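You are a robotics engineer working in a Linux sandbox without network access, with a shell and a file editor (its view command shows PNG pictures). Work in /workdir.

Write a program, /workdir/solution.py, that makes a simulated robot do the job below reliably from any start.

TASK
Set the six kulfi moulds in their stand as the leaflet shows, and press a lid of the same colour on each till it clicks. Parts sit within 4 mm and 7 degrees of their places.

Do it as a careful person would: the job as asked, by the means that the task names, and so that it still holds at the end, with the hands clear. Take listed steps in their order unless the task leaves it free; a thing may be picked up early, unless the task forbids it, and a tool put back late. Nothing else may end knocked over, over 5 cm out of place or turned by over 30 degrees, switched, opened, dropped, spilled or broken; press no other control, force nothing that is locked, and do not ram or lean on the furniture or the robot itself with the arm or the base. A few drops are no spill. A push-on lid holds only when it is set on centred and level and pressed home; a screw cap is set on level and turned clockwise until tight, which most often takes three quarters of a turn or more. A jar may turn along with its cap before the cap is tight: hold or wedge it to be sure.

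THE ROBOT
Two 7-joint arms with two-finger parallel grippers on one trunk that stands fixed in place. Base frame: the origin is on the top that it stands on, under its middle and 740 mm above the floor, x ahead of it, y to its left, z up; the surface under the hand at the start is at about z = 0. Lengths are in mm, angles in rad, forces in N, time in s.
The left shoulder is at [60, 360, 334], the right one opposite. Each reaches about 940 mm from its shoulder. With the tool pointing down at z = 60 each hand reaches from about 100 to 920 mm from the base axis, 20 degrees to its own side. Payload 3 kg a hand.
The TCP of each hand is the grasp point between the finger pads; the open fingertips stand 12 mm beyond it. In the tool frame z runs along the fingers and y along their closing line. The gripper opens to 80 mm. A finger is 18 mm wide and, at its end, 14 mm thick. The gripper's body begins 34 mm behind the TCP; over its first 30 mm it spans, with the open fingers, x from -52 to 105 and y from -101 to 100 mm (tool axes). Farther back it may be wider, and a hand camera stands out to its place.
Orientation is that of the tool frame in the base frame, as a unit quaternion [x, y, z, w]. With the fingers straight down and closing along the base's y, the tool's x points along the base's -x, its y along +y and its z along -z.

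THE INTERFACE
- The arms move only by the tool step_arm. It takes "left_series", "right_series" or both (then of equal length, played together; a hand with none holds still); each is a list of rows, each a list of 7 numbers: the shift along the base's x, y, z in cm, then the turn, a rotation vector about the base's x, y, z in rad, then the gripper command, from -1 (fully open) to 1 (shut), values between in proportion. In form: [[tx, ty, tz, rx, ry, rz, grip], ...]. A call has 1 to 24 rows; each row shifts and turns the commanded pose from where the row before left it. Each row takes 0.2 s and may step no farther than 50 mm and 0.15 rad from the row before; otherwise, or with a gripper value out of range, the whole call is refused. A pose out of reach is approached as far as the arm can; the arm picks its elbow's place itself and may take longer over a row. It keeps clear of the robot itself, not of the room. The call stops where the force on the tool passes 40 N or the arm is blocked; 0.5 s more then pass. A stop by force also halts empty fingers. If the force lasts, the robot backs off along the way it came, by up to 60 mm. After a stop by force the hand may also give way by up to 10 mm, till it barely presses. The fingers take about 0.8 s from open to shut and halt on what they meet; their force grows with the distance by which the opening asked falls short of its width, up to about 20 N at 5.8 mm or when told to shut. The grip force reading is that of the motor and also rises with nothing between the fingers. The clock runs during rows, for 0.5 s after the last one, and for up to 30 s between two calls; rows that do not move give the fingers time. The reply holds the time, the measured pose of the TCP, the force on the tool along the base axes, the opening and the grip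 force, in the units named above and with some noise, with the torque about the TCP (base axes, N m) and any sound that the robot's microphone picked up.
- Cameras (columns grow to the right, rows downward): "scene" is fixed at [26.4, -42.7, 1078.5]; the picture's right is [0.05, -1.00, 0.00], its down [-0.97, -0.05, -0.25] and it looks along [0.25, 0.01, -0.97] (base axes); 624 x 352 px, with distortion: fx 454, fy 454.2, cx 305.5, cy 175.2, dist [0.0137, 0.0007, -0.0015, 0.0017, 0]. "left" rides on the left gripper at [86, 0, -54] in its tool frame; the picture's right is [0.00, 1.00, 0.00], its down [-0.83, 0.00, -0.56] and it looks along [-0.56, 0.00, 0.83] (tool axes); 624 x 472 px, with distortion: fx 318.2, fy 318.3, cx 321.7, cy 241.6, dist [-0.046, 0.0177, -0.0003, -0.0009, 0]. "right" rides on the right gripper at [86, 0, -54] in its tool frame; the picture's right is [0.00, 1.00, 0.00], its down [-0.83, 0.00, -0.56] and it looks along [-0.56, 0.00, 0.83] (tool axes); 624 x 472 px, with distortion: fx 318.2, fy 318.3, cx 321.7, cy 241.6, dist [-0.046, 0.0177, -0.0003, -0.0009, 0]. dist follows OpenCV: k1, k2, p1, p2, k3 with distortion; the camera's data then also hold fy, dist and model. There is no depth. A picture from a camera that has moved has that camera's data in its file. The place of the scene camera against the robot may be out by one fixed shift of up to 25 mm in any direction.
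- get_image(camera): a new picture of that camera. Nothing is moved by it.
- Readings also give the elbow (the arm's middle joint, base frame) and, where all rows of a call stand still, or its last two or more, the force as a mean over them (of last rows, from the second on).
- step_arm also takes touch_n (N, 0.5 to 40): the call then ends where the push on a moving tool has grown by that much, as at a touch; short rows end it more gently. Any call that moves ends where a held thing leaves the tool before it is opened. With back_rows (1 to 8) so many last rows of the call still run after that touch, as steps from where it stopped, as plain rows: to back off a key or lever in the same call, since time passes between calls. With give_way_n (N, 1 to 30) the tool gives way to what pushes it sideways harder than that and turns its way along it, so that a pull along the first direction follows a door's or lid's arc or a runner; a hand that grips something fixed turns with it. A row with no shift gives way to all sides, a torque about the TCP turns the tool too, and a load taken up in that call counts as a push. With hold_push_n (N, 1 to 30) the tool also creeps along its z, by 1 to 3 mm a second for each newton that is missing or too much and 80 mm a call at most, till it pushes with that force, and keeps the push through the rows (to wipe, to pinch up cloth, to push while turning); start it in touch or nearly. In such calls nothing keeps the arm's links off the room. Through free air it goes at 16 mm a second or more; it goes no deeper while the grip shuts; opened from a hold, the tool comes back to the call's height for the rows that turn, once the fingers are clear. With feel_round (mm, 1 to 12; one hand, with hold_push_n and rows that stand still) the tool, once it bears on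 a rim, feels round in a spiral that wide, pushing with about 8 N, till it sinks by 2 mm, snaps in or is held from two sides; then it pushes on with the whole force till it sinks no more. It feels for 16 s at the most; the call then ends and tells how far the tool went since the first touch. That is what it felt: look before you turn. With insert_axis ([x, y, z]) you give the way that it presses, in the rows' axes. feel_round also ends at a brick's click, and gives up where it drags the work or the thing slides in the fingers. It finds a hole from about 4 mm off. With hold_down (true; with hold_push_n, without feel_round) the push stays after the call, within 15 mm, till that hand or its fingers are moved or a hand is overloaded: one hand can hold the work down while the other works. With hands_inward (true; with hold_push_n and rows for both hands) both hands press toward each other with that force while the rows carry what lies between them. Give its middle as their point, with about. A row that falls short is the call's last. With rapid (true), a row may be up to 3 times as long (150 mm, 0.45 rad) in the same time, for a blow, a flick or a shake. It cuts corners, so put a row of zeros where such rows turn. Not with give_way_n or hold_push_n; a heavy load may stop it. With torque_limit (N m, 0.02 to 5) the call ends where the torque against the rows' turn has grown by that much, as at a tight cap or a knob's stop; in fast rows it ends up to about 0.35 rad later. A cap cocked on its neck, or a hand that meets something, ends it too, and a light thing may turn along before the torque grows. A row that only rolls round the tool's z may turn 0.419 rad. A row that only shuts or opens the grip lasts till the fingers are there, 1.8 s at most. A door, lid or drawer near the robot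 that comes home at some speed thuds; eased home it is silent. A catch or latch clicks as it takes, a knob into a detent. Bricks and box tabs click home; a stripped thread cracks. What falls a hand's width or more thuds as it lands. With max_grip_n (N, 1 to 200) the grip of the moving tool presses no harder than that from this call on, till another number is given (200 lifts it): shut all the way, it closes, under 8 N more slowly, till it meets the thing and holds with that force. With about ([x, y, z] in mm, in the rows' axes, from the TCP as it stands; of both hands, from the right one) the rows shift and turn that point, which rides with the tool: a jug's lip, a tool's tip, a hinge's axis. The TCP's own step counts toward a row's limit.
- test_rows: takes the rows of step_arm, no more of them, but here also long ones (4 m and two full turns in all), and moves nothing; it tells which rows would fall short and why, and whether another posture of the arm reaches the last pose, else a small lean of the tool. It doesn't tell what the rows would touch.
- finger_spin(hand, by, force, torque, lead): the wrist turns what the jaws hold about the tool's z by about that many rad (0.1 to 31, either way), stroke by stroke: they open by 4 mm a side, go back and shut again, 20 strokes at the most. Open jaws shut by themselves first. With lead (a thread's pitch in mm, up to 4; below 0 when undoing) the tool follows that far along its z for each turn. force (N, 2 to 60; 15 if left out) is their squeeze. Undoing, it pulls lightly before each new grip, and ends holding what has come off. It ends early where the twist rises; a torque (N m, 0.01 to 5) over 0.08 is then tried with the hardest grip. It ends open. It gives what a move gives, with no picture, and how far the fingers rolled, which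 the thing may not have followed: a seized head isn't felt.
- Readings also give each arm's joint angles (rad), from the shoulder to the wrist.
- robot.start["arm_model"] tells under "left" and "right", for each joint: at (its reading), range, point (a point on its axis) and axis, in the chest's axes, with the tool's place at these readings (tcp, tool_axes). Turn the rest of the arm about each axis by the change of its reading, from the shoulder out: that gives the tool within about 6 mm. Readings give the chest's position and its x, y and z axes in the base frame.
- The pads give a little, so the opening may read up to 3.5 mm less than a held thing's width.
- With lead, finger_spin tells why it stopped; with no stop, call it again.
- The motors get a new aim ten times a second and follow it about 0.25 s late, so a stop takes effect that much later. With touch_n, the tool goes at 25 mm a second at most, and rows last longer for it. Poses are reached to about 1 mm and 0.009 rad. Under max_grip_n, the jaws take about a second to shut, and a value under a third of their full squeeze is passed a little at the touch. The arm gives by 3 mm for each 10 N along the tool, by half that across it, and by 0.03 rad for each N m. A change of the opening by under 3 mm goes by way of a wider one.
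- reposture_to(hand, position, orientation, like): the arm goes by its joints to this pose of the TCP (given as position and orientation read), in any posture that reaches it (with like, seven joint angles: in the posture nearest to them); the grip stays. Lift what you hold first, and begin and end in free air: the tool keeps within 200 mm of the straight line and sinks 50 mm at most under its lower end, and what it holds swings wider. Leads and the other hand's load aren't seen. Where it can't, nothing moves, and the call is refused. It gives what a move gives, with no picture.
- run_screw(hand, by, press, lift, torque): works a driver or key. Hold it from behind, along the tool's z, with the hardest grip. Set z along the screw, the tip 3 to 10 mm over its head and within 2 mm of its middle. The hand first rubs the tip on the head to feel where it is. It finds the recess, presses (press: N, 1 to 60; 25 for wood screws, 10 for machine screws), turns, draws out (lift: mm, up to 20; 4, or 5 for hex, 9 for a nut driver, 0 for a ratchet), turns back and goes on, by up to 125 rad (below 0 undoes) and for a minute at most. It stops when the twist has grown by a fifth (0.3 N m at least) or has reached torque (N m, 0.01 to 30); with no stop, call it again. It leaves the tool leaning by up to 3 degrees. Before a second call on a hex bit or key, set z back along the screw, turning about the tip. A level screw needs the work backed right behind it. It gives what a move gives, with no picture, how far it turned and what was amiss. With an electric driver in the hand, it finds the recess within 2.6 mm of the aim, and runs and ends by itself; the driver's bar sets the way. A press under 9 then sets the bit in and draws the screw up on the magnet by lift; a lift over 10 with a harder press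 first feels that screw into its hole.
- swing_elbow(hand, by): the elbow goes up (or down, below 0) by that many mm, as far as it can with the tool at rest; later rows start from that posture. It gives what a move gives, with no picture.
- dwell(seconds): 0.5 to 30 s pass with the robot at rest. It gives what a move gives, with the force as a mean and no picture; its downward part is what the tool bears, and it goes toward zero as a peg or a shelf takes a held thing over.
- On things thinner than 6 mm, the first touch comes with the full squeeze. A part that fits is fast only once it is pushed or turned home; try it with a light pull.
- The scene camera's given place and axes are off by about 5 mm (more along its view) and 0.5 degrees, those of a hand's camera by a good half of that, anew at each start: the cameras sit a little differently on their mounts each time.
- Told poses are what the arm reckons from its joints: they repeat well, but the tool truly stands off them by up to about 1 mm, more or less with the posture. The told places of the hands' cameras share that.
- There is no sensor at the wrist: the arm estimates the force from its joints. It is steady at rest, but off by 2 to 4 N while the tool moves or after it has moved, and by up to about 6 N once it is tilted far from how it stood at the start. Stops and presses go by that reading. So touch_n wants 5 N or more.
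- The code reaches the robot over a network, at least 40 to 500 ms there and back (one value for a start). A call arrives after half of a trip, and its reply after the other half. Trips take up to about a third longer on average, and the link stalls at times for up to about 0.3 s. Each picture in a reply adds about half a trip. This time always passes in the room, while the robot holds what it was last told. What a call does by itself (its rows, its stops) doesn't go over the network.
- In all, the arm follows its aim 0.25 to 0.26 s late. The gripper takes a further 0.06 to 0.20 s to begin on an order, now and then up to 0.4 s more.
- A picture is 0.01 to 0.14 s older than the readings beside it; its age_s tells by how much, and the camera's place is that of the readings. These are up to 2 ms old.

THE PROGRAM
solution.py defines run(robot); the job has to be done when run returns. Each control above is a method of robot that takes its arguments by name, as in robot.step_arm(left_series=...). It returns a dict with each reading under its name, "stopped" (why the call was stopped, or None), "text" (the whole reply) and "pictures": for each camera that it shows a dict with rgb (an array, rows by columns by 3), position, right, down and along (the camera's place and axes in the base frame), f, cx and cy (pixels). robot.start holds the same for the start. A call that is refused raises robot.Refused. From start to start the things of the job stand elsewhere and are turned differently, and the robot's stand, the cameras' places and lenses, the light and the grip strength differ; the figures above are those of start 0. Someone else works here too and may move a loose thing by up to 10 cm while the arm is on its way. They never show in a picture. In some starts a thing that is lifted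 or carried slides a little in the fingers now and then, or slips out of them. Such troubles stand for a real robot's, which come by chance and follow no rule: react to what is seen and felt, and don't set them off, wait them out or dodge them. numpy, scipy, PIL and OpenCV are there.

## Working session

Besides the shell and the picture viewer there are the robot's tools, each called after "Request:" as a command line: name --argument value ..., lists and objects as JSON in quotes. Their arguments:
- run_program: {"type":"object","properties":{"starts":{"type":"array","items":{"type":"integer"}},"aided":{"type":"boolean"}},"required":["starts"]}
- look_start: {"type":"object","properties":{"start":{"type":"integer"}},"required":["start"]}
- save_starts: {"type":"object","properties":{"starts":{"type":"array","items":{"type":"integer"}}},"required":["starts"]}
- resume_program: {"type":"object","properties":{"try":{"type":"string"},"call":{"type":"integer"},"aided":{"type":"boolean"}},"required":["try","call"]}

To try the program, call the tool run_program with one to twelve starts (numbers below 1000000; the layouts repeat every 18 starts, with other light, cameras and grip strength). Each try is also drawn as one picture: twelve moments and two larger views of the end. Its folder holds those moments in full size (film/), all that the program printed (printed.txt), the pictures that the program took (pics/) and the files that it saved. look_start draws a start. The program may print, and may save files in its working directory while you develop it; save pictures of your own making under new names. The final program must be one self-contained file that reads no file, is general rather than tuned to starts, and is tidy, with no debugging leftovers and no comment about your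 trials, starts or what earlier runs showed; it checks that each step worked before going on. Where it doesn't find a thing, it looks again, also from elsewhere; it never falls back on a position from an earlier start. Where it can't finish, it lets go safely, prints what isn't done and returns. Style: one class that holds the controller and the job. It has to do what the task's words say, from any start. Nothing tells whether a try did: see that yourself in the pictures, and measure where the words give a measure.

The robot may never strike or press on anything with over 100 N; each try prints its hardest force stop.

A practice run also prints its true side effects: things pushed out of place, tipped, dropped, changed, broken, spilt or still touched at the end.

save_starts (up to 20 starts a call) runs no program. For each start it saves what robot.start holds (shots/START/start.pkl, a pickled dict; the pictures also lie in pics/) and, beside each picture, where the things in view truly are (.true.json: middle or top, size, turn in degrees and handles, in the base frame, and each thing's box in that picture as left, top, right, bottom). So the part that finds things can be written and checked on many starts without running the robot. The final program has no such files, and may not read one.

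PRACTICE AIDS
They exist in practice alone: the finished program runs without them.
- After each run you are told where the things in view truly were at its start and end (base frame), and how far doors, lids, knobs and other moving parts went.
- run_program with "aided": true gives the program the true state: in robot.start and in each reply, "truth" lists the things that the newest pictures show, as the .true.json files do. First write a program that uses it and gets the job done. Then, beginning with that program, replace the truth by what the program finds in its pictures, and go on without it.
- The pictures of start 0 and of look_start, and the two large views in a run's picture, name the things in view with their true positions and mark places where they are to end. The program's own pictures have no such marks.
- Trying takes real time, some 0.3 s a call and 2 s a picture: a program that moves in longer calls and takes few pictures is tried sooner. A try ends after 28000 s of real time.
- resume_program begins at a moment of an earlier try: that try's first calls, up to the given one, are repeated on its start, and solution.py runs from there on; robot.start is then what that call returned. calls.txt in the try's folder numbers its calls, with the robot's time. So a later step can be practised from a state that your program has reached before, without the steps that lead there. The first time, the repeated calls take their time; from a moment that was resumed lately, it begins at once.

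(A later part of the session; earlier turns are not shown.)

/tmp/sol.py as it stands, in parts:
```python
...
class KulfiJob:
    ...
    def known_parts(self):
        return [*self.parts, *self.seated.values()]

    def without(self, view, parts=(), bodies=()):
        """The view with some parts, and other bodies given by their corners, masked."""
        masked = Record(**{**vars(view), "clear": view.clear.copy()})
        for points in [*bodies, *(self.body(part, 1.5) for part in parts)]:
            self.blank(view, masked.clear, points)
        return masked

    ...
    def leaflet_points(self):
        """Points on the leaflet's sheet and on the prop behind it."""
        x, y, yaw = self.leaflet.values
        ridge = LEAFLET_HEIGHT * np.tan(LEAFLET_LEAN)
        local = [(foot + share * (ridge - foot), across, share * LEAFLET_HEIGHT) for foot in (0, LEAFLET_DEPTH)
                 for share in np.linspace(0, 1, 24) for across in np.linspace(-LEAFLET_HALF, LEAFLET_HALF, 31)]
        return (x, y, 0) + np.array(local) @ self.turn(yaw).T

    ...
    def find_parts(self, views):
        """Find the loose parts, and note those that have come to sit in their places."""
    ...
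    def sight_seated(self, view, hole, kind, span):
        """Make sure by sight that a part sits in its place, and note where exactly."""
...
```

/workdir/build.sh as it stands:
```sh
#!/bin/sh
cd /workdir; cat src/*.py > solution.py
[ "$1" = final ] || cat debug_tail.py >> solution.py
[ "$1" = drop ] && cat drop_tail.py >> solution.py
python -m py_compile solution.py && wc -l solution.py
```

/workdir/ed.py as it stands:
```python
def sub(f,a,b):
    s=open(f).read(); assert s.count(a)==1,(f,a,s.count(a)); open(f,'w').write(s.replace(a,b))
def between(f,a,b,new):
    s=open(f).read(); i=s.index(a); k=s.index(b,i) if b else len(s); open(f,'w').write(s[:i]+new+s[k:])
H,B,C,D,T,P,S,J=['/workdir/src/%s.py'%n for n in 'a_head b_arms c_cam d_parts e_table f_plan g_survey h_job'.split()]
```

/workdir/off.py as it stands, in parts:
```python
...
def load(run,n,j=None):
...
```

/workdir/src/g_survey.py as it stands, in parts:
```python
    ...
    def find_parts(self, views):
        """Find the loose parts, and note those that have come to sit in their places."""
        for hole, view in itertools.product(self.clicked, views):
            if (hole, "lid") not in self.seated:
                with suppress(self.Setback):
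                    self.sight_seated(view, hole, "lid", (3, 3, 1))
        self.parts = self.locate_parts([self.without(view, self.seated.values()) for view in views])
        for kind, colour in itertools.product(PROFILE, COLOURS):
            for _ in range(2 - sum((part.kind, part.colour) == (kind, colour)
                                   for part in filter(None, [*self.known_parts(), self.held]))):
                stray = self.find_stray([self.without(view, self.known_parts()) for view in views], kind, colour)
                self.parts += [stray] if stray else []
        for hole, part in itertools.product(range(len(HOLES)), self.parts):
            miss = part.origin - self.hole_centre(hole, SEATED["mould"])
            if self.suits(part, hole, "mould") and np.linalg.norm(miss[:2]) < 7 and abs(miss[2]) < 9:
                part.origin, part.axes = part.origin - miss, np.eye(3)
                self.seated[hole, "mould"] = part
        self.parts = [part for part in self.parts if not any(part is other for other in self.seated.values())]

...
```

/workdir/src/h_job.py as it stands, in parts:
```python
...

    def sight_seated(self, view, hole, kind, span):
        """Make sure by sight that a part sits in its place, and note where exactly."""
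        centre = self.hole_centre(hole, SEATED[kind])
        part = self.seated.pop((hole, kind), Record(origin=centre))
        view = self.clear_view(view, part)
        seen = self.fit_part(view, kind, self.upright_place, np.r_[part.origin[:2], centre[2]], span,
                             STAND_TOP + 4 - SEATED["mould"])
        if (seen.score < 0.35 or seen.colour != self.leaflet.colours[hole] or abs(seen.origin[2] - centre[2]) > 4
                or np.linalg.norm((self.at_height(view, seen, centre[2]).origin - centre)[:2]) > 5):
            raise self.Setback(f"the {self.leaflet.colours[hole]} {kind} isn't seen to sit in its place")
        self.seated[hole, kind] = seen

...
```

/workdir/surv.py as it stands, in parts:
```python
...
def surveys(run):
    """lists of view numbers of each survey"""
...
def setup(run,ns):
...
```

```bash
cd /workdir && python - <<'EOF'
from ed import *
sub(J,"def sight_seated(self, view, hole, kind, span):","def sight_seated(self, view, hole, kind, span, least=0.35):")
sub(J,"if (seen.score < 0.35 or seen.colour != self.leaflet.colours[hole] or abs(seen.origin[2] - centre[2]) > 4","if (seen.score < least or seen.colour != self.leaflet.colours[hole] or abs(seen.origin[2] - centre[2]) > 4")
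sub(S,'self.sight_seated(view, hole, "lid", (3, 3, 1))','self.sight_seated(view, hole, "lid", (3, 3, 1), least=0.6)')
EOF
cat > t62.py <<'EOF'
# re-run find_parts on first surveys; report count of parts by kind/colour
from surv import *
from multiprocessing import Pool
from collections import Counter
def work(run):
    out=[]
    for ns in surveys(run)[:2]:
        j,V,T=setup(run,ns)
        if j.stand is None:
            j2,_=load(run,20); j.stand,j.leaflet=j2.stand,j2.leaflet
        V=[j.without(v,bodies=[j.leaflet_points()]) for v in V]
        j.find_parts(V)
        K=j.known_parts()+([j.held] if j.held else [])
        c=Counter((p.kind,p.colour) for p in K)
        out.append((run,ns[0],len(K),len(j.seated),'tilted',[(p.kind,p.colour,p.origin.round(),p.axes[:,2]) for p in j.parts if p.axes[2,2]<.99],[k for k in c if c[k]!=2]))
    return out
if __name__=='__main__':
    with Pool(2) as p:
        for o in p.imap(work,[r[5:] for r in sorted(glob.glob('runs/01[67]_*'))]):
            for x in o: print(*x,flush=True)
EOF
time timeout 560 python t62.py
```

```text
016_start30 1 12 0 tilted [] []
016_start30 55 12 9 tilted [] []
016_start31 1 12 0 tilted [] []
016_start32 1 12 0 tilted [] []
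016_start33 1 12 0 tilted [] []
016_start34 1 12 0 tilted [] []
016_start35 1 12 0 tilted [] []
016_start35 33 12 4 tilted [] []
016_start40 1 12 0 tilted [] []
016_start40 31 12 4 tilted [] []
016_start41 1 12 0 tilted [] []
016_start41 66 12 11 tilted [] []
016_start42 1 11 0 tilted [] [('mould', 'pink')]
016_start42 12 12 0 tilted [] []
016_start43 1 12 0 tilted [] []
016_start43 46 12 7 tilted [] []
017_start44 1 12 0 tilted [] []
017_start44 25 12 2 tilted [] []
017_start45 1 12 0 tilted [] []
017_start45 17 12 0 tilted [] []
017_start46 1 12 0 tilted [] []
017_start47 1 12 0 tilted [] []
017_start47 51 12 8 tilted [] []
017_start48 1 12 0 tilted [] []
017_start48 60 12 10 tilted [] []
017_start49 1 12 0 tilted [] []
017_start49 25 12 2 tilted [] []
017_start50 1 12 0 tilted [] []
017_start51 1 12 0 tilted [] []
017_start51 17 12 0 tilted [] []
017_start52 1 12 0 tilted [] []
017_start53 1 12 0 tilted [] []
017_start53 64 11 10 tilted [] [('lid', 'green')]
017_start54 1 12 0 tilted [] []
017_start55 1 12 0 tilted [] []
017_start55 41 12 6 tilted [] []
real	0m52.195s
user	1m36.860s
sys	0m2.627s
```

```bash
cd /workdir && awk 'length>120' src/*.py; ./build.sh
```

```text
1490 solution.py
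```

Request:
run_program --starts '[56,57,58,59,60,61,62,63,64,65,66,67]'

```text
start 56: the program ran to its end; ended at 486 s after 275 calls; force stops 0; side effects: none; picture: runs/023_start56/film.png
truly, at the start (base frame, mm): kulfi stand middle [365.0, -44.0, 23.0], turned -85.0 degrees; yellow kulfi mould middle [388.0, 252.0, 43.0], turned -127.0 degrees; green kulfi mould middle [498.0, 333.0, 39.0], turned 55.0 degrees; pink kulfi mould middle [204.0, 5.0, 39.0], turned -76.0 degrees; pink kulfi mould middle [320.0, 146.0, 43.0], turned -89.0 degrees; green kulfi mould middle [500.0, 206.0, 39.0], turned 88.0 degrees; yellow kulfi mould middle [319.0, 304.0, 43.0], turned 90.0 degrees; yellow mould lid middle [388.0, -420.0, 12.0], turned 14.0 degrees; green mould lid middle [311.0, -378.0, 12.0], turned 74.0 degrees; pink mould lid middle [521.0, -314.0, 8.0], turned 168.0 degrees; pink mould lid middle [409.0, -228.0, 12.0], turned 107.0 degrees; green mould lid middle [212.0, -354.0, 8.0], turned 166.0 degrees; yellow mould lid middle [194.0, -139.0, 8.0], turned 8.0 degrees; kulfi leaflet middle [652.0, -40.0, 133.0], turned -93.0 degrees; small black tray middle [360.0, 225.0, 7.0], turned -90.0 degrees; stone mortar middle [700.0, -490.0, 45.0], turned -90.0 degrees
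truly, at the end (base frame, mm): kulfi stand middle [365.0, -44.0, 23.0], turned -85.0 degrees; yellow kulfi mould middle [394.0, 31.0, 46.0], turned -141.0 degrees; green kulfi mould middle [328.0, -47.0, 46.0], turned 49.0 degrees; pink kulfi mould middle [407.0, -112.0, 46.0], turned -79.0 degrees; pink kulfi mould middle [322.0, 25.0, 46.0], turned -91.0 degrees; green kulfi mould middle [402.0, -40.0, 46.0], turned 59.0 degrees; yellow kulfi mould middle [337.0, -119.0, 46.0], turned -30.0 degrees; yellow mould lid middle [337.0, -119.0, 82.0], turned 75.0 degrees; green mould lid middle [402.0, -40.0, 82.0], turned 117.0 degrees; pink mould lid middle [322.0, 25.0, 82.0], turned 173.0 degrees; pink mould lid middle [407.0, -112.0, 82.0], turned 52.0 degrees; green mould lid middle [329.0, -47.0, 82.0], turned -55.0 degrees; yellow mould lid middle [394.0, 31.0, 82.0], turned 56.0 degrees; red checked cloth middle [302.0, 520.0, 24.0], its own corners [[383.0, 523.0, 1.0], [331.0, 423.0, 1.0], [215.0, 407.0, 18.0], [347.0, 566.0, 1.0]], 21% lying open; yellow dishcloth middle [490.0, 506.0, 18.0], its own corners [[447.0, 516.0, 6.0], [490.0, 431.0, 1.0], [544.0, 539.0, 6.0], [499.0, 619.0, 2.0]], 25% lying open; small grey tray middle [360.0, -325.0, 7.0], turned -90.0 degrees
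All six moulds are in the stand with their lids on.
real 718 {'step_arm': 406.6, 'get_image': 117.44, 'test_rows': 56.22, 'reposture_to': 7.73} cpu 69 views 68

start 57: the program ran to its end; ended at 468 s after 275 calls; force stops 0; side effects: none; picture: runs/023_start57/film.png
truly, at the start (base frame, mm): kulfi stand middle [262.0, -57.0, 23.0], turned -1.0 degrees; yellow kulfi mould middle [214.0, 106.0, 39.0], turned -36.0 degrees; green kulfi mould middle [503.0, 336.0, 39.0], turned 63.0 degrees; pink kulfi mould middle [322.0, 131.0, 43.0], turned 90.0 degrees; pink kulfi mould middle [383.0, 249.0, 43.0], turned 14.0 degrees; green kulfi mould middle [401.0, 154.0, 43.0], turned 99.0 degrees; yellow kulfi mould middle [230.0, 238.0, 39.0], turned 27.0 degrees; yellow mould lid middle [481.0, -406.0, 8.0], turned -121.0 degrees; green mould lid middle [436.0, -126.0, 8.0], turned 86.0 degrees; pink mould lid middle [412.0, -323.0, 12.0], turned 162.0 degrees; pink mould lid middle [441.0, -35.0, 8.0], turned 134.0 degrees; green mould lid middle [222.0, -325.0, 8.0], turned -112.0 degrees; yellow mould lid middle [379.0, -399.0, 12.0], turned -84.0 degrees; small grey tray middle [360.0, -325.0, 7.0], turned -90.0 degrees; kulfi leaflet middle [641.0, -97.0, 133.0], turned -84.0 degrees; stone mortar middle [700.0, -490.0, 45.0], turned -90.0 degrees
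truly, at the end (base frame, mm): kulfi stand middle [262.0, -57.0, 23.0], turned -1.0 degrees; yellow kulfi mould middle [333.0, -94.0, 46.0], turned 6.0 degrees; green kulfi mould middle [262.0, -21.0, 46.0], turned 31.0 degrees; pink kulfi mould middle [189.0, -92.0, 46.0], turned 6.0 degrees; pink kulfi mould middle [334.0, -21.0, 46.0], turned -10.0 degrees; green kulfi mould middle [261.0, -92.0, 46.0], turned 143.0 degrees; yellow kulfi mould middle [190.0, -20.0, 46.0], turned 116.0 degrees; yellow mould lid middle [190.0, -20.0, 82.0], turned -92.0 degrees; green mould lid middle [261.0, -92.0, 82.0], turned 118.0 degrees; pink mould lid middle [334.0, -21.0, 82.0], turned -167.0 degrees; pink mould lid middle [189.0, -92.0, 82.0], turned 169.0 degrees; green mould lid middle [262.0, -21.0, 82.0], turned -64.0 degrees; yellow mould lid middle [333.0, -94.0, 82.0], turned 39.0 degrees; red checked cloth middle [301.0, 520.0, 24.0], its own corners [[383.0, 523.0, 1.0], [331.0, 423.0, 1.0], [215.0, 407.0, 18.0], [347.0, 566.0, 1.0]], 21% lying open; yellow dishcloth middle [490.0, 506.0, 18.0], its own corners [[447.0, 516.0, 6.0], [490.0, 431.0, 1.0], [544.0, 539.0, 6.0], [499.0, 619.0, 2.0]], 25% lying open; small grey tray middle [360.0, -325.0, 7.0], turned -90.0 degrees
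All six moulds are in the stand with their lids on.
real 710 {'step_arm': 388.3, 'get_image': 116.6, 'test_rows': 57.57, 'reposture_to': 6.08} cpu 74 views 68

start 58: the program ran to its end; ended at 471 s after 269 calls; force stops 0; side effects: none; picture: runs/023_start58/film.png
truly, at the start (base frame, mm): kulfi stand middle [392.0, -103.0, 23.0], turned -87.0 degrees; yellow kulfi mould middle [319.0, 175.0, 43.0], turned 90.0 degrees; green kulfi mould middle [435.0, 363.0, 39.0], turned -179.0 degrees; pink kulfi mould middle [494.0, 287.0, 39.0], turned -8.0 degrees; pink kulfi mould middle [213.0, 134.0, 39.0], turned -90.0 degrees; green kulfi mould middle [408.0, 190.0, 43.0], turned -108.0 degrees; yellow kulfi mould middle [227.0, 288.0, 39.0], turned 7.0 degrees; yellow mould lid middle [582.0, -477.0, 8.0], turned 114.0 degrees; green mould lid middle [361.0, -471.0, 12.0], turned 172.0 degrees; pink mould lid middle [230.0, -251.0, 8.0], turned -39.0 degrees; pink mould lid middle [392.0, -318.0, 12.0], turned 156.0 degrees; green mould lid middle [228.0, -377.0, 8.0], turned 114.0 degrees; yellow mould lid middle [220.0, -96.0, 8.0], turned 23.0 degrees; kulfi leaflet middle [620.0, -143.0, 133.0], turned -94.0 degrees; small black tray middle [360.0, 175.0, 7.0], turned -90.0 degrees; yellow dishcloth middle [490.0, 456.0, 18.0], its own corners [[447.0, 466.0, 6.0], [490.0, 381.0, 1.0], [544.0, 489.0, 6.0], [499.0, 569.0, 2.0]], 25% lying open
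truly, at the end (base frame, mm): kulfi stand middle [392.0, -103.0, 23.0], turned -87.0 degrees; yellow kulfi mould middle [425.0, -28.0, 46.0], turned -168.0 degrees; green kulfi mould middle [355.0, -104.0, 46.0], turned 63.0 degrees; pink kulfi mould middle [352.0, -33.0, 46.0], turned -20.0 degrees; pink kulfi mould middle [431.0, -173.0, 46.0], turned -5.0 degrees; green kulfi mould middle [429.0, -100.0, 46.0], turned 171.0 degrees; yellow kulfi mould middle [361.0, -176.0, 46.0], turned -145.0 degrees; yellow mould lid middle [361.0, -176.0, 82.0], turned 76.0 degrees; green mould lid middle [355.0, -104.0, 82.0], turned -52.0 degrees; pink mould lid middle [352.0, -33.0, 82.0], turned -73.0 degrees; pink mould lid middle [431.0, -173.0, 82.0], turned -28.0 degrees; green mould lid middle [429.0, -100.0, 82.0], turned -121.0 degrees; yellow mould lid middle [425.0, -28.0, 82.0], turned 75.0 degrees; red checked cloth middle [302.0, 470.0, 24.0], its own corners [[383.0, 473.0, 1.0], [331.0, 373.0, 1.0], [215.0, 357.0, 18.0], [347.0, 516.0, 1.0]], 21% lying open; yellow dishcloth middle [490.0, 456.0, 18.0], its own corners [[447.0, 466.0, 6.0], [490.0, 381.0, 1.0], [544.0, 489.0, 6.0], [499.0, 569.0, 2.0]], 25% lying open; small grey tray middle [360.0, -375.0, 7.0], turned -90.0 degrees
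All six moulds are in the stand with their lids on.
real 704 {'step_arm': 397.6, 'get_image': 117.58, 'test_rows': 53.38, 'reposture_to': 6.85} cpu 67 views 68

start 59: the program ran to its end; ended at 505 s after 282 calls; force stops 0; side effects: none; picture: runs/023_start59/film.png
truly, at the start (base frame, mm): kulfi stand middle [374.0, -117.0, 23.0], turned -87.0 degrees; yellow kulfi mould middle [247.0, -14.0, 39.0], turned 155.0 degrees; green kulfi mould middle [388.0, 154.0, 43.0], turned -136.0 degrees; pink kulfi mould middle [213.0, 104.0, 39.0], turned -12.0 degrees; pink kulfi mould middle [503.0, 236.0, 39.0], turned -109.0 degrees; green kulfi mould middle [222.0, 195.0, 39.0], turned -24.0 degrees; yellow kulfi mould middle [319.0, 254.0, 43.0], turned 90.0 degrees; yellow mould lid middle [419.0, -312.0, 12.0], turned 180.0 degrees; green mould lid middle [212.0, -226.0, 8.0], turned -162.0 degrees; pink mould lid middle [588.0, -435.0, 8.0], turned 73.0 degrees; pink mould lid middle [213.0, -512.0, 8.0], turned 156.0 degrees; green mould lid middle [215.0, -319.0, 8.0], turned 103.0 degrees; yellow mould lid middle [312.0, -423.0, 12.0], turned -105.0 degrees; kulfi leaflet middle [635.0, -88.0, 133.0], turned -84.0 degrees; small grey tray middle [360.0, -375.0, 7.0], turned -90.0 degrees; small black tray middle [360.0, 175.0, 7.0], turned -90.0 degrees
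truly, at the end (base frame, mm): kulfi stand middle [374.0, -117.0, 23.0], turned -87.0 degrees; yellow kulfi mould middle [407.0, -44.0, 46.0], turned -152.0 degrees; green kulfi mould middle [410.0, -114.0, 46.0], turned 160.0 degrees; pink kulfi mould middle [414.0, -186.0, 46.0], turned 50.0 degrees; pink kulfi mould middle [333.0, -45.0, 46.0], turned -135.0 degrees; green kulfi mould middle [339.0, -119.0, 46.0], turned 176.0 degrees; yellow kulfi mould middle [342.0, -191.0, 46.0], turned -33.0 degrees; yellow mould lid middle [407.0, -44.0, 82.0], turned -108.0 degrees; green mould lid middle [410.0, -114.0, 82.0], turned 153.0 degrees; pink mould lid middle [414.0, -186.0, 82.0], turned 179.0 degrees; pink mould lid middle [333.0, -45.0, 82.0], turned 60.0 degrees; green mould lid middle [339.0, -119.0, 82.0], turned -126.0 degrees; yellow mould lid middle [342.0, -191.0, 82.0], turned -74.0 degrees; red checked cloth middle [302.0, 470.0, 24.0], its own corners [[383.0, 473.0, 1.0], [331.0, 373.0, 1.0], [215.0, 357.0, 18.0], [347.0, 516.0, 1.0]], 21% lying open; yellow dishcloth middle [490.0, 456.0, 18.0], its own corners [[447.0, 466.0, 6.0], [490.0, 381.0, 1.0], [544.0, 489.0, 6.0], [499.0, 569.0, 2.0]], 25% lying open; small grey tray middle [360.0, -375.0, 7.0], turned -90.0 degrees
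All six moulds are in the stand with their lids on.
real 737 {'step_arm': 430.41, 'get_image': 116.28, 'test_rows': 53.93, 'reposture_to': 5.76} cpu 68 views 68

start 60: the program ran to its end; ended at 510 s after 281 calls; force stops 0; side effects: none; picture: runs/023_start60/film.png
truly, at the start (base frame, mm): kulfi stand middle [360.0, -100.0, 23.0], turned -90.0 degrees; yellow kulfi mould middle [388.0, 183.0, 43.0], turned 138.0 degrees; green kulfi mould middle [327.0, 259.0, 43.0], turned 38.0 degrees; pink kulfi mould middle [198.0, -89.0, 39.0], turned 22.0 degrees; pink kulfi mould middle [498.0, 231.0, 39.0], turned -33.0 degrees; green kulfi mould middle [320.0, 153.0, 43.0], turned -90.0 degrees; yellow kulfi mould middle [225.0, 274.0, 39.0], turned 151.0 degrees; yellow mould lid middle [225.0, -403.0, 8.0], turned 25.0 degrees; green mould lid middle [491.0, -369.0, 8.0], turned -70.0 degrees; pink mould lid middle [221.0, -201.0, 8.0], turned 20.0 degrees; pink mould lid middle [403.0, -384.0, 12.0], turned -87.0 degrees; green mould lid middle [376.0, -303.0, 12.0], turned -56.0 degrees; yellow mould lid middle [225.0, -316.0, 8.0], turned 41.0 degrees; small grey tray middle [371.0, -383.0, 7.0], turned -90.0 degrees; kulfi leaflet middle [646.0, -159.0, 133.0], turned -92.0 degrees; small black tray middle [360.0, 175.0, 7.0], turned -90.0 degrees
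truly, at the end (base frame, mm): kulfi stand middle [360.0, -100.0, 23.0], turned -90.0 degrees; yellow kulfi mould middle [396.0, -27.0, 46.0], turned 70.0 degrees; green kulfi mould middle [325.0, -100.0, 46.0], turned -163.0 degrees; pink kulfi mould middle [397.0, -172.0, 46.0], turned -8.0 degrees; pink kulfi mould middle [323.0, -28.0, 46.0], turned -58.0 degrees; green kulfi mould middle [397.0, -99.0, 46.0], turned 137.0 degrees; yellow kulfi mould middle [324.0, -172.0, 46.0], turned 67.0 degrees; yellow mould lid middle [324.0, -172.0, 82.0], turned 160.0 degrees; green mould lid middle [325.0, -100.0, 82.0], turned -26.0 degrees; pink mould lid middle [397.0, -172.0, 82.0], turned -128.0 degrees; pink mould lid middle [323.0, -28.0, 82.0], turned -46.0 degrees; green mould lid middle [397.0, -99.0, 82.0], turned -88.0 degrees; yellow mould lid middle [396.0, -27.0, 82.0], turned 162.0 degrees; red checked cloth middle [301.0, 470.0, 24.0], its own corners [[383.0, 473.0, 1.0], [331.0, 373.0, 1.0], [215.0, 357.0, 18.0], [347.0, 516.0, 1.0]], 21% lying open; yellow dishcloth middle [490.0, 456.0, 18.0], its own corners [[447.0, 466.0, 6.0], [490.0, 381.0, 1.0], [544.0, 489.0, 6.0], [499.0, 569.0, 2.0]], 25% lying open; small grey tray middle [371.0, -383.0, 7.0], turned -90.0 degrees
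All six moulds are in the stand with their lids on.
real 712 {'step_arm': 430.94, 'get_image': 118.5, 'test_rows': 58.4, 'reposture_to': 3.35} cpu 64 views 68

start 61: the program ran to its end; ended at 549 s after 278 calls; force stops 0; side effects: none; picture: runs/023_start61/film.png
truly, at the start (base frame, mm): kulfi stand middle [264.0, 11.0, 23.0], turned 172.0 degrees; yellow kulfi mould middle [219.0, 276.0, 39.0], turned 18.0 degrees; green kulfi mould middle [401.0, 354.0, 43.0], turned 90.0 degrees; pink kulfi mould middle [319.0, 196.0, 43.0], turned 90.0 degrees; pink kulfi mould middle [502.0, 335.0, 39.0], turned 71.0 degrees; green kulfi mould middle [451.0, -2.0, 39.0], turned -72.0 degrees; yellow kulfi mould middle [381.0, 269.0, 43.0], turned -112.0 degrees; yellow mould lid middle [354.0, -370.0, 12.0], turned -51.0 degrees; green mould lid middle [216.0, -404.0, 8.0], turned 105.0 degrees; pink mould lid middle [619.0, -237.0, 8.0], turned -99.0 degrees; pink mould lid middle [519.0, -366.0, 8.0], turned 101.0 degrees; green mould lid middle [364.0, -123.0, 8.0], turned -176.0 degrees; yellow mould lid middle [343.0, -280.0, 12.0], turned 117.0 degrees; kulfi leaflet middle [608.0, 43.0, 133.0], turned -89.0 degrees; small grey tray middle [360.0, -275.0, 7.0], turned -90.0 degrees; stone mortar middle [700.0, -440.0, 45.0], turned -90.0 degrees
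truly, at the end (base frame, mm): kulfi stand middle [264.0, 11.0, 23.0], turned 172.0 degrees; yellow kulfi mould middle [199.0, 57.0, 46.0], turned 49.0 degrees; green kulfi mould middle [258.0, -23.0, 46.0], turned 47.0 degrees; pink kulfi mould middle [339.0, 38.0, 46.0], turned 140.0 degrees; pink kulfi mould middle [188.0, -15.0, 46.0], turned 50.0 degrees; green kulfi mould middle [269.0, 47.0, 46.0], turned -99.0 degrees; yellow kulfi mould middle [331.0, -33.0, 46.0], turned 102.0 degrees; yellow mould lid middle [331.0, -33.0, 82.0], turned 69.0 degrees; green mould lid middle [258.0, -23.0, 82.0], turned -138.0 degrees; pink mould lid middle [339.0, 38.0, 82.0], turned 35.0 degrees; pink mould lid middle [188.0, -15.0, 82.0], turned 141.0 degrees; green mould lid middle [269.0, 47.0, 82.0], turned 126.0 degrees; yellow mould lid middle [199.0, 57.0, 82.0], turned 129.0 degrees; teal t-shirt middle [370.0, -568.0, 32.0], its own corners (two of the hem, then the upper outer ends) [[365.0, -489.0, 1.0], [373.0, -561.0, 1.0], [271.0, -617.0, 1.0], [447.0, -513.0, 1.0]], the middle of its top edge [347.0, -652.0, 5.0], 20% lying open; red checked cloth middle [301.0, 570.0, 24.0], its own corners [[383.0, 573.0, 1.0], [331.0, 473.0, 1.0], [215.0, 457.0, 18.0], [347.0, 616.0, 1.0]], 21% lying open; yellow dishcloth middle [490.0, 556.0, 18.0], its own corners [[447.0, 566.0, 6.0], [489.0, 481.0, 1.0], [544.0, 589.0, 6.0], [499.0, 669.0, 2.0]], 25% lying open
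All six moulds are in the stand with their lids on.
real 770 {'step_arm': 442.77, 'get_image': 130.44, 'test_rows': 59.34, 'reposture_to': 5.77} cpu 72 views 71

start 62: the program ran to its end; ended at 465 s after 293 calls; force stops 0; side effects: none; picture: runs/023_start62/film.png
truly, at the start (base frame, mm): kulfi stand middle [387.0, -6.0, 23.0], turned -84.0 degrees; yellow kulfi mould middle [384.0, 303.0, 43.0], turned 65.0 degrees; green kulfi mould middle [215.0, 133.0, 39.0], turned -41.0 degrees; pink kulfi mould middle [210.0, 15.0, 39.0], turned 105.0 degrees; pink kulfi mould middle [223.0, 391.0, 39.0], turned -109.0 degrees; green kulfi mould middle [358.0, 198.0, 43.0], turned -156.0 degrees; yellow kulfi mould middle [502.0, 399.0, 39.0], turned -43.0 degrees; yellow mould lid middle [519.0, -464.0, 8.0], turned -118.0 degrees; green mould lid middle [362.0, -342.0, 12.0], turned -147.0 degrees; pink mould lid middle [234.0, -253.0, 8.0], turned 166.0 degrees; pink mould lid middle [236.0, -352.0, 8.0], turned 58.0 degrees; green mould lid middle [281.0, -431.0, 8.0], turned 175.0 degrees; yellow mould lid middle [541.0, -318.0, 8.0], turned -127.0 degrees; kulfi leaflet middle [644.0, 44.0, 133.0], turned -87.0 degrees; small black tray middle [360.0, 275.0, 7.0], turned -90.0 degrees; stone mortar middle [700.0, -440.0, 45.0], turned -90.0 degrees
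truly, at the end (base frame, mm): kulfi stand middle [387.0, -6.0, 23.0], turned -84.0 degrees; yellow kulfi mould middle [415.0, 70.0, 46.0], turned -5.0 degrees; green kulfi mould middle [351.0, -12.0, 46.0], turned -105.0 degrees; pink kulfi mould middle [429.0, -73.0, 46.0], turned 136.0 degrees; pink kulfi mould middle [344.0, 61.0, 46.0], turned 105.0 degrees; green kulfi mould middle [422.0, -2.0, 46.0], turned 178.0 degrees; yellow kulfi mould middle [359.0, -81.0, 46.0], turned -149.0 degrees; yellow mould lid middle [359.0, -81.0, 82.0], turned -55.0 degrees; green mould lid middle [422.0, -2.0, 82.0], turned -142.0 degrees; pink mould lid middle [429.0, -73.0, 82.0], turned 124.0 degrees; pink mould lid middle [344.0, 61.0, 82.0], turned -156.0 degrees; green mould lid middle [351.0, -12.0, 82.0], turned -95.0 degrees; yellow mould lid middle [415.0, 70.0, 82.0], turned -96.0 degrees; teal t-shirt middle [370.0, -568.0, 32.0], its own corners (two of the hem, then the upper outer ends) [[365.0, -489.0, 1.0], [373.0, -561.0, 1.0], [271.0, -617.0, 1.0], [447.0, -513.0, 1.0]], the middle of its top edge [347.0, -652.0, 5.0], 20% lying open; red checked cloth middle [301.0, 570.0, 24.0], its own corners [[383.0, 573.0, 1.0], [331.0, 473.0, 1.0], [215.0, 457.0, 18.0], [347.0, 616.0, 1.0]], 21% lying open; yellow dishcloth middle [490.0, 556.0, 18.0], its own corners [[447.0, 566.0, 6.0], [489.0, 481.0, 1.0], [544.0, 589.0, 6.0], [499.0, 669.0, 2.0]], 25% lying open
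At the mould of the front middle hole: the green mould isn't where it was.
All six moulds are in the stand with their lids on.
real 727 {'step_arm': 382.12, 'get_image': 124.06, 'test_rows': 58.53, 'reposture_to': 5.55} cpu 83 views 78

start 63: the program ran to its end; ended at 628 s after 343 calls; force stops 0; side effects: none; picture: runs/023_start63/film.png
truly, at the start (base frame, mm): kulfi stand middle [257.0, 108.0, 23.0], turned -80.0 degrees; yellow kulfi mould middle [486.0, 24.0, 39.0], turned -66.0 degrees; green kulfi mould middle [225.0, 474.0, 39.0], turned -35.0 degrees; pink kulfi mould middle [416.0, 179.0, 39.0], turned -7.0 degrees; pink kulfi mould middle [435.0, 410.0, 43.0], turned 93.0 degrees; green kulfi mould middle [363.0, 391.0, 43.0], turned 31.0 degrees; yellow kulfi mould middle [348.0, 486.0, 43.0], turned 93.0 degrees; yellow mould lid middle [549.0, -354.0, 8.0], turned 77.0 degrees; green mould lid middle [217.0, -189.0, 8.0], turned -76.0 degrees; pink mould lid middle [567.0, -239.0, 8.0], turned 125.0 degrees; pink mould lid middle [413.0, -84.0, 12.0], turned -55.0 degrees; green mould lid middle [237.0, -102.0, 8.0], turned -11.0 degrees; yellow mould lid middle [215.0, -325.0, 8.0], turned 10.0 degrees; small black tray middle [393.0, 408.0, 7.0], turned -87.0 degrees; kulfi leaflet middle [641.0, 103.0, 133.0], turned -93.0 degrees; stone mortar middle [700.0, -340.0, 45.0], turned -90.0 degrees
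truly, at the end (base frame, mm): kulfi stand middle [257.0, 108.0, 23.0], turned -80.0 degrees; yellow kulfi mould middle [279.0, 185.0, 46.0], turned -8.0 degrees; green kulfi mould middle [222.0, 103.0, 46.0], turned -125.0 degrees; pink kulfi mould middle [305.0, 44.0, 46.0], turned -29.0 degrees; pink kulfi mould middle [209.0, 173.0, 46.0], turned 50.0 degrees; green kulfi mould middle [292.0, 115.0, 46.0], turned 176.0 degrees; yellow kulfi mould middle [234.0, 31.0, 46.0], turned 10.0 degrees; yellow mould lid middle [234.0, 31.0, 82.0], turned 143.0 degrees; green mould lid middle [222.0, 103.0, 82.0], turned 34.0 degrees; pink mould lid middle [209.0, 173.0, 82.0], turned 180.0 degrees; pink mould lid middle [305.0, 44.0, 82.0], turned 13.0 degrees; green mould lid middle [292.0, 115.0, 82.0], turned 143.0 degrees; yellow mould lid middle [279.0, 185.0, 82.0], turned -58.0 degrees; teal t-shirt middle [369.0, -468.0, 32.0], its own corners (two of the hem, then the upper outer ends) [[365.0, -389.0, 1.0], [373.0, -461.0, 1.0], [271.0, -517.0, 1.0], [446.0, -413.0, 1.0]], the middle of its top edge [347.0, -552.0, 5.0], 20% lying open; small black tray middle [393.0, 408.0, 7.0], turned -87.0 degrees; lid middle [690.0, -490.0, 126.0], turned -90.0 degrees
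At the mould of the back middle hole: the green mould isn't where it was.
All six moulds are in the stand with their lids on.
real 870 {'step_arm': 528.85, 'get_image': 140.4, 'test_rows': 62.81, 'reposture_to': 8.0} cpu 82 views 87

start 64: the program ran to its end; ended at 509 s after 282 calls; force stops 0; side effects: none; picture: runs/023_start64/film.png
truly, at the start (base frame, mm): kulfi stand middle [254.0, -127.0, 23.0], turned 161.0 degrees; yellow kulfi mould middle [319.0, 175.0, 43.0], turned 90.0 degrees; green kulfi mould middle [400.0, 106.0, 43.0], turned -148.0 degrees; pink kulfi mould middle [502.0, 169.0, 39.0], turned -175.0 degrees; pink kulfi mould middle [223.0, 243.0, 39.0], turned 68.0 degrees; green kulfi mould middle [226.0, 125.0, 39.0], turned 18.0 degrees; yellow kulfi mould middle [319.0, 254.0, 43.0], turned 90.0 degrees; yellow mould lid middle [438.0, -144.0, 8.0], turned -95.0 degrees; green mould lid middle [477.0, -259.0, 8.0], turned 89.0 degrees; pink mould lid middle [357.0, -427.0, 12.0], turned -40.0 degrees; pink mould lid middle [579.0, -435.0, 8.0], turned -155.0 degrees; green mould lid middle [222.0, -285.0, 8.0], turned -46.0 degrees; yellow mould lid middle [317.0, -290.0, 12.0], turned 104.0 degrees; kulfi leaflet middle [638.0, -118.0, 133.0], turned -83.0 degrees; small grey tray middle [360.0, -375.0, 7.0], turned -90.0 degrees; small black tray middle [360.0, 175.0, 7.0], turned -90.0 degrees
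truly, at the end (base frame, mm): kulfi stand middle [254.0, -127.0, 23.0], turned 161.0 degrees; yellow kulfi mould middle [197.0, -71.0, 46.0], turned -2.0 degrees; green kulfi mould middle [241.0, -162.0, 46.0], turned 161.0 degrees; pink kulfi mould middle [173.0, -138.0, 46.0], turned 149.0 degrees; pink kulfi mould middle [333.0, -116.0, 46.0], turned -39.0 degrees; green kulfi mould middle [265.0, -94.0, 46.0], turned -38.0 degrees; yellow kulfi mould middle [311.0, -184.0, 46.0], turned -15.0 degrees; yellow mould lid middle [311.0, -184.0, 82.0], turned -100.0 degrees; green mould lid middle [241.0, -162.0, 82.0], turned 106.0 degrees; pink mould lid middle [333.0, -116.0, 82.0], turned -46.0 degrees; pink mould lid middle [173.0, -138.0, 82.0], turned -107.0 degrees; green mould lid middle [265.0, -94.0, 82.0], turned 38.0 degrees; yellow mould lid middle [197.0, -71.0, 82.0], turned 168.0 degrees; red checked cloth middle [302.0, 470.0, 24.0], its own corners [[383.0, 473.0, 1.0], [331.0, 373.0, 1.0], [215.0, 357.0, 18.0], [347.0, 516.0, 1.0]], 21% lying open; yellow dishcloth middle [490.0, 456.0, 18.0], its own corners [[447.0, 466.0, 6.0], [490.0, 381.0, 1.0], [544.0, 489.0, 6.0], [499.0, 569.0, 2.0]], 25% lying open; small grey tray middle [360.0, -375.0, 7.0], turned -90.0 degrees
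All six moulds are in the stand with their lids on.
real 718 {'step_arm': 427.99, 'get_image': 118.16, 'test_rows': 54.41, 'reposture_to': 2.3} cpu 67 views 71

start 65: the program ran to its end; ended at 513 s after 320 calls; force stops 0; side effects: none; picture: runs/023_start65/film.png
truly, at the start (base frame, mm): kulfi stand middle [354.0, -63.0, 23.0], turned 27.0 degrees; yellow kulfi mould middle [217.0, 241.0, 39.0], turned 29.0 degrees; green kulfi mould middle [501.0, 296.0, 39.0], turned -119.0 degrees; pink kulfi mould middle [319.0, 146.0, 43.0], turned 90.0 degrees; pink kulfi mould middle [401.0, 300.0, 43.0], turned 158.0 degrees; green kulfi mould middle [401.0, 146.0, 43.0], turned 90.0 degrees; yellow kulfi mould middle [382.0, 215.0, 43.0], turned -136.0 degrees; yellow mould lid middle [353.0, -328.0, 12.0], turned 1.0 degrees; green mould lid middle [318.0, -243.0, 12.0], turned 90.0 degrees; pink mould lid middle [494.0, -326.0, 8.0], turned 146.0 degrees; pink mould lid middle [403.0, -243.0, 12.0], turned 90.0 degrees; green mould lid middle [217.0, -340.0, 8.0], turned -154.0 degrees; yellow mould lid middle [354.0, -480.0, 8.0], turned -99.0 degrees; kulfi leaflet middle [641.0, -6.0, 133.0], turned -84.0 degrees; small grey tray middle [360.0, -325.0, 7.0], turned -90.0 degrees; teal t-shirt middle [370.0, -618.0, 32.0], its own corners (two of the hem, then the upper outer ends) [[365.0, -539.0, 1.0], [373.0, -611.0, 1.0], [271.0, -667.0, 1.0], [447.0, -563.0, 1.0]], the middle of its top edge [347.0, -702.0, 5.0], 20% lying open
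truly, at the end (base frame, mm): kulfi stand middle [354.0, -63.0, 23.0], turned 27.0 degrees; yellow kulfi mould middle [272.0, -62.0, 46.0], turned -90.0 degrees; green kulfi mould middle [338.0, -30.0, 46.0], turned -174.0 degrees; pink kulfi mould middle [306.0, -127.0, 46.0], turned 16.0 degrees; pink kulfi mould middle [403.0, 1.0, 46.0], turned 162.0 degrees; green kulfi mould middle [371.0, -95.0, 46.0], turned -176.0 degrees; yellow kulfi mould middle [435.0, -63.0, 46.0], turned -25.0 degrees; yellow mould lid middle [435.0, -63.0, 82.0], turned -21.0 degrees; green mould lid middle [371.0, -95.0, 82.0], turned 31.0 degrees; pink mould lid middle [403.0, 1.0, 82.0], turned -148.0 degrees; pink mould lid middle [306.0, -127.0, 82.0], turned -166.0 degrees; green mould lid middle [338.0, -30.0, 82.0], turned -114.0 degrees; yellow mould lid middle [272.0, -62.0, 82.0], turned -66.0 degrees; red checked cloth middle [301.0, 520.0, 24.0], its own corners [[383.0, 523.0, 1.0], [331.0, 423.0, 1.0], [215.0, 407.0, 18.0], [347.0, 566.0, 1.0]], 21% lying open; yellow dishcloth middle [490.0, 506.0, 18.0], its own corners [[447.0, 516.0, 6.0], [490.0, 431.0, 1.0], [544.0, 539.0, 6.0], [499.0, 619.0, 2.0]], 25% lying open; small grey tray middle [360.0, -325.0, 7.0], turned -90.0 degrees
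At the mould of the back left hole: the yellow mould isn't seen to sit in its place.
At the mould of the front right hole: the yellow mould isn't where it was.
All six moulds are in the stand with their lids on.
real 807 {'step_arm': 416.41, 'get_image': 134.54, 'test_rows': 74.44, 'reposture_to': 6.33} cpu 109 views 86

start 66: the program ran to its end; ended at 509 s after 317 calls; force stops 0; side effects: none; picture: runs/023_start66/film.png
truly, at the start (base frame, mm): kulfi stand middle [388.0, 7.0, 23.0], turned -82.0 degrees; yellow kulfi mould middle [318.0, 275.0, 43.0], turned 90.0 degrees; green kulfi mould middle [401.0, 354.0, 43.0], turned 90.0 degrees; pink kulfi mould middle [371.0, 205.0, 43.0], turned 138.0 degrees; pink kulfi mould middle [225.0, 248.0, 39.0], turned -104.0 degrees; green kulfi mould middle [220.0, 141.0, 39.0], turned -130.0 degrees; yellow kulfi mould middle [501.0, 377.0, 39.0], turned -134.0 degrees; yellow mould lid middle [242.0, -358.0, 8.0], turned -128.0 degrees; green mould lid middle [372.0, -179.0, 12.0], turned -146.0 degrees; pink mould lid middle [210.0, -255.0, 8.0], turned 47.0 degrees; pink mould lid middle [208.0, -89.0, 8.0], turned 130.0 degrees; green mould lid middle [524.0, -386.0, 8.0], turned 42.0 degrees; yellow mould lid middle [356.0, -288.0, 12.0], turned -33.0 degrees; kulfi leaflet middle [633.0, -102.0, 133.0], turned -89.0 degrees; small black tray middle [360.0, 275.0, 7.0], turned -90.0 degrees; stone mortar middle [700.0, -440.0, 45.0], turned -90.0 degrees
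truly, at the end (base frame, mm): kulfi stand middle [388.0, 7.0, 23.0], turned -82.0 degrees; yellow kulfi mould middle [414.0, 83.0, 46.0], turned 12.0 degrees; green kulfi mould middle [423.0, 12.0, 46.0], turned 17.0 degrees; pink kulfi mould middle [432.0, -59.0, 46.0], turned 130.0 degrees; pink kulfi mould middle [343.0, 73.0, 46.0], turned 51.0 degrees; yellow kulfi mould middle [361.0, -69.0, 46.0], turned -99.0 degrees; yellow mould lid middle [361.0, -69.0, 82.0], turned 6.0 degrees; green mould lid middle [423.0, 12.0, 82.0], turned 89.0 degrees; pink mould lid middle [343.0, 73.0, 82.0], turned -166.0 degrees; pink mould lid middle [432.0, -59.0, 82.0], turned 151.0 degrees; green mould lid middle [351.0, 1.0, 82.0], turned 83.0 degrees; yellow mould lid middle [414.0, 83.0, 82.0], turned 8.0 degrees; teal t-shirt middle [370.0, -568.0, 32.0], its own corners (two of the hem, then the upper outer ends) [[365.0, -489.0, 1.0], [373.0, -561.0, 1.0], [271.0, -617.0, 1.0], [447.0, -513.0, 1.0]], the middle of its top edge [347.0, -652.0, 5.0], 20% lying open; red checked cloth middle [301.0, 570.0, 24.0], its own corners [[383.0, 573.0, 1.0], [331.0, 473.0, 1.0], [215.0, 457.0, 18.0], [347.0, 616.0, 1.0]], 21% lying open; yellow dishcloth middle [490.0, 556.0, 18.0], its own corners [[447.0, 566.0, 6.0], [489.0, 481.0, 1.0], [544.0, 589.0, 6.0], [499.0, 669.0, 2.0]], 25% lying open; small grey tray middle [360.0, -275.0, 7.0], turned -90.0 degrees
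At the mould of the back middle hole: the green mould isn't where it was.
At the mould of the front middle hole: no loose green mould is to be seen.
All six moulds are in the stand with their lids on.
real 805 {'step_arm': 425.77, 'get_image': 128.72, 'test_rows': 63.63, 'reposture_to': 5.79} cpu 100 views 86

start 67: the program ran to its end; ended at 463 s after 262 calls; force stops 0; side effects: none; picture: runs/023_start67/film.png
truly, at the start (base frame, mm): kulfi stand middle [358.0, -7.0, 23.0], turned -95.0 degrees; yellow kulfi mould middle [181.0, 77.0, 39.0], turned 110.0 degrees; green kulfi mould middle [401.0, 354.0, 43.0], turned 90.0 degrees; pink kulfi mould middle [316.0, 221.0, 43.0], turned -149.0 degrees; pink kulfi mould middle [401.0, 275.0, 43.0], turned 90.0 degrees; green kulfi mould middle [504.0, 326.0, 39.0], turned 28.0 degrees; yellow kulfi mould middle [214.0, 312.0, 39.0], turned -144.0 degrees; yellow mould lid middle [567.0, -428.0, 8.0], turned 104.0 degrees; green mould lid middle [214.0, -145.0, 8.0], turned 57.0 degrees; pink mould lid middle [228.0, -319.0, 8.0], turned -101.0 degrees; pink mould lid middle [413.0, -183.0, 12.0], turned 139.0 degrees; green mould lid middle [234.0, -412.0, 8.0], turned 34.0 degrees; yellow mould lid middle [366.0, -270.0, 12.0], turned 118.0 degrees; kulfi leaflet middle [660.0, -9.0, 133.0], turned -88.0 degrees; small grey tray middle [360.0, -275.0, 7.0], turned -90.0 degrees; stone mortar middle [700.0, -440.0, 45.0], turned -90.0 degrees
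truly, at the end (base frame, mm): kulfi stand middle [358.0, -7.0, 23.0], turned -95.0 degrees; yellow kulfi mould middle [400.0, 61.0, 46.0], turned 179.0 degrees; green kulfi mould middle [321.0, -3.0, 46.0], turned -43.0 degrees; pink kulfi mould middle [387.0, -81.0, 46.0], turned -143.0 degrees; green kulfi mould middle [395.0, -9.0, 46.0], turned -60.0 degrees; yellow kulfi mould middle [316.0, -74.0, 46.0], turned 86.0 degrees; yellow mould lid middle [316.0, -74.0, 82.0], turned 142.0 degrees; green mould lid middle [395.0, -9.0, 82.0], turned -11.0 degrees; pink mould lid middle [329.0, 69.0, 82.0], turned 47.0 degrees; pink mould lid middle [387.0, -81.0, 82.0], turned 80.0 degrees; green mould lid middle [321.0, -3.0, 82.0], turned 128.0 degrees; yellow mould lid middle [400.0, 61.0, 82.0], turned 139.0 degrees; teal t-shirt middle [369.0, -568.0, 32.0], its own corners (two of the hem, then the upper outer ends) [[365.0, -489.0, 1.0], [373.0, -561.0, 1.0], [271.0, -617.0, 1.0], [446.0, -513.0, 1.0]], the middle of its top edge [347.0, -652.0, 5.0], 20% lying open; red checked cloth middle [302.0, 570.0, 24.0], its own corners [[383.0, 573.0, 1.0], [331.0, 473.0, 1.0], [215.0, 457.0, 18.0], [347.0, 616.0, 1.0]], 21% lying open; yellow dishcloth middle [490.0, 556.0, 18.0], its own corners [[447.0, 566.0, 6.0], [490.0, 481.0, 1.0], [544.0, 589.0, 6.0], [499.0, 669.0, 2.0]], 25% lying open; small grey tray middle [360.0, -275.0, 7.0], turned -90.0 degrees
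All six moulds are in the stand with their lids on.
real 701 {'step_arm': 398.79, 'get_image': 112.86, 'test_rows': 57.08, 'reposture_to': 3.84} cpu 69 views 68
```

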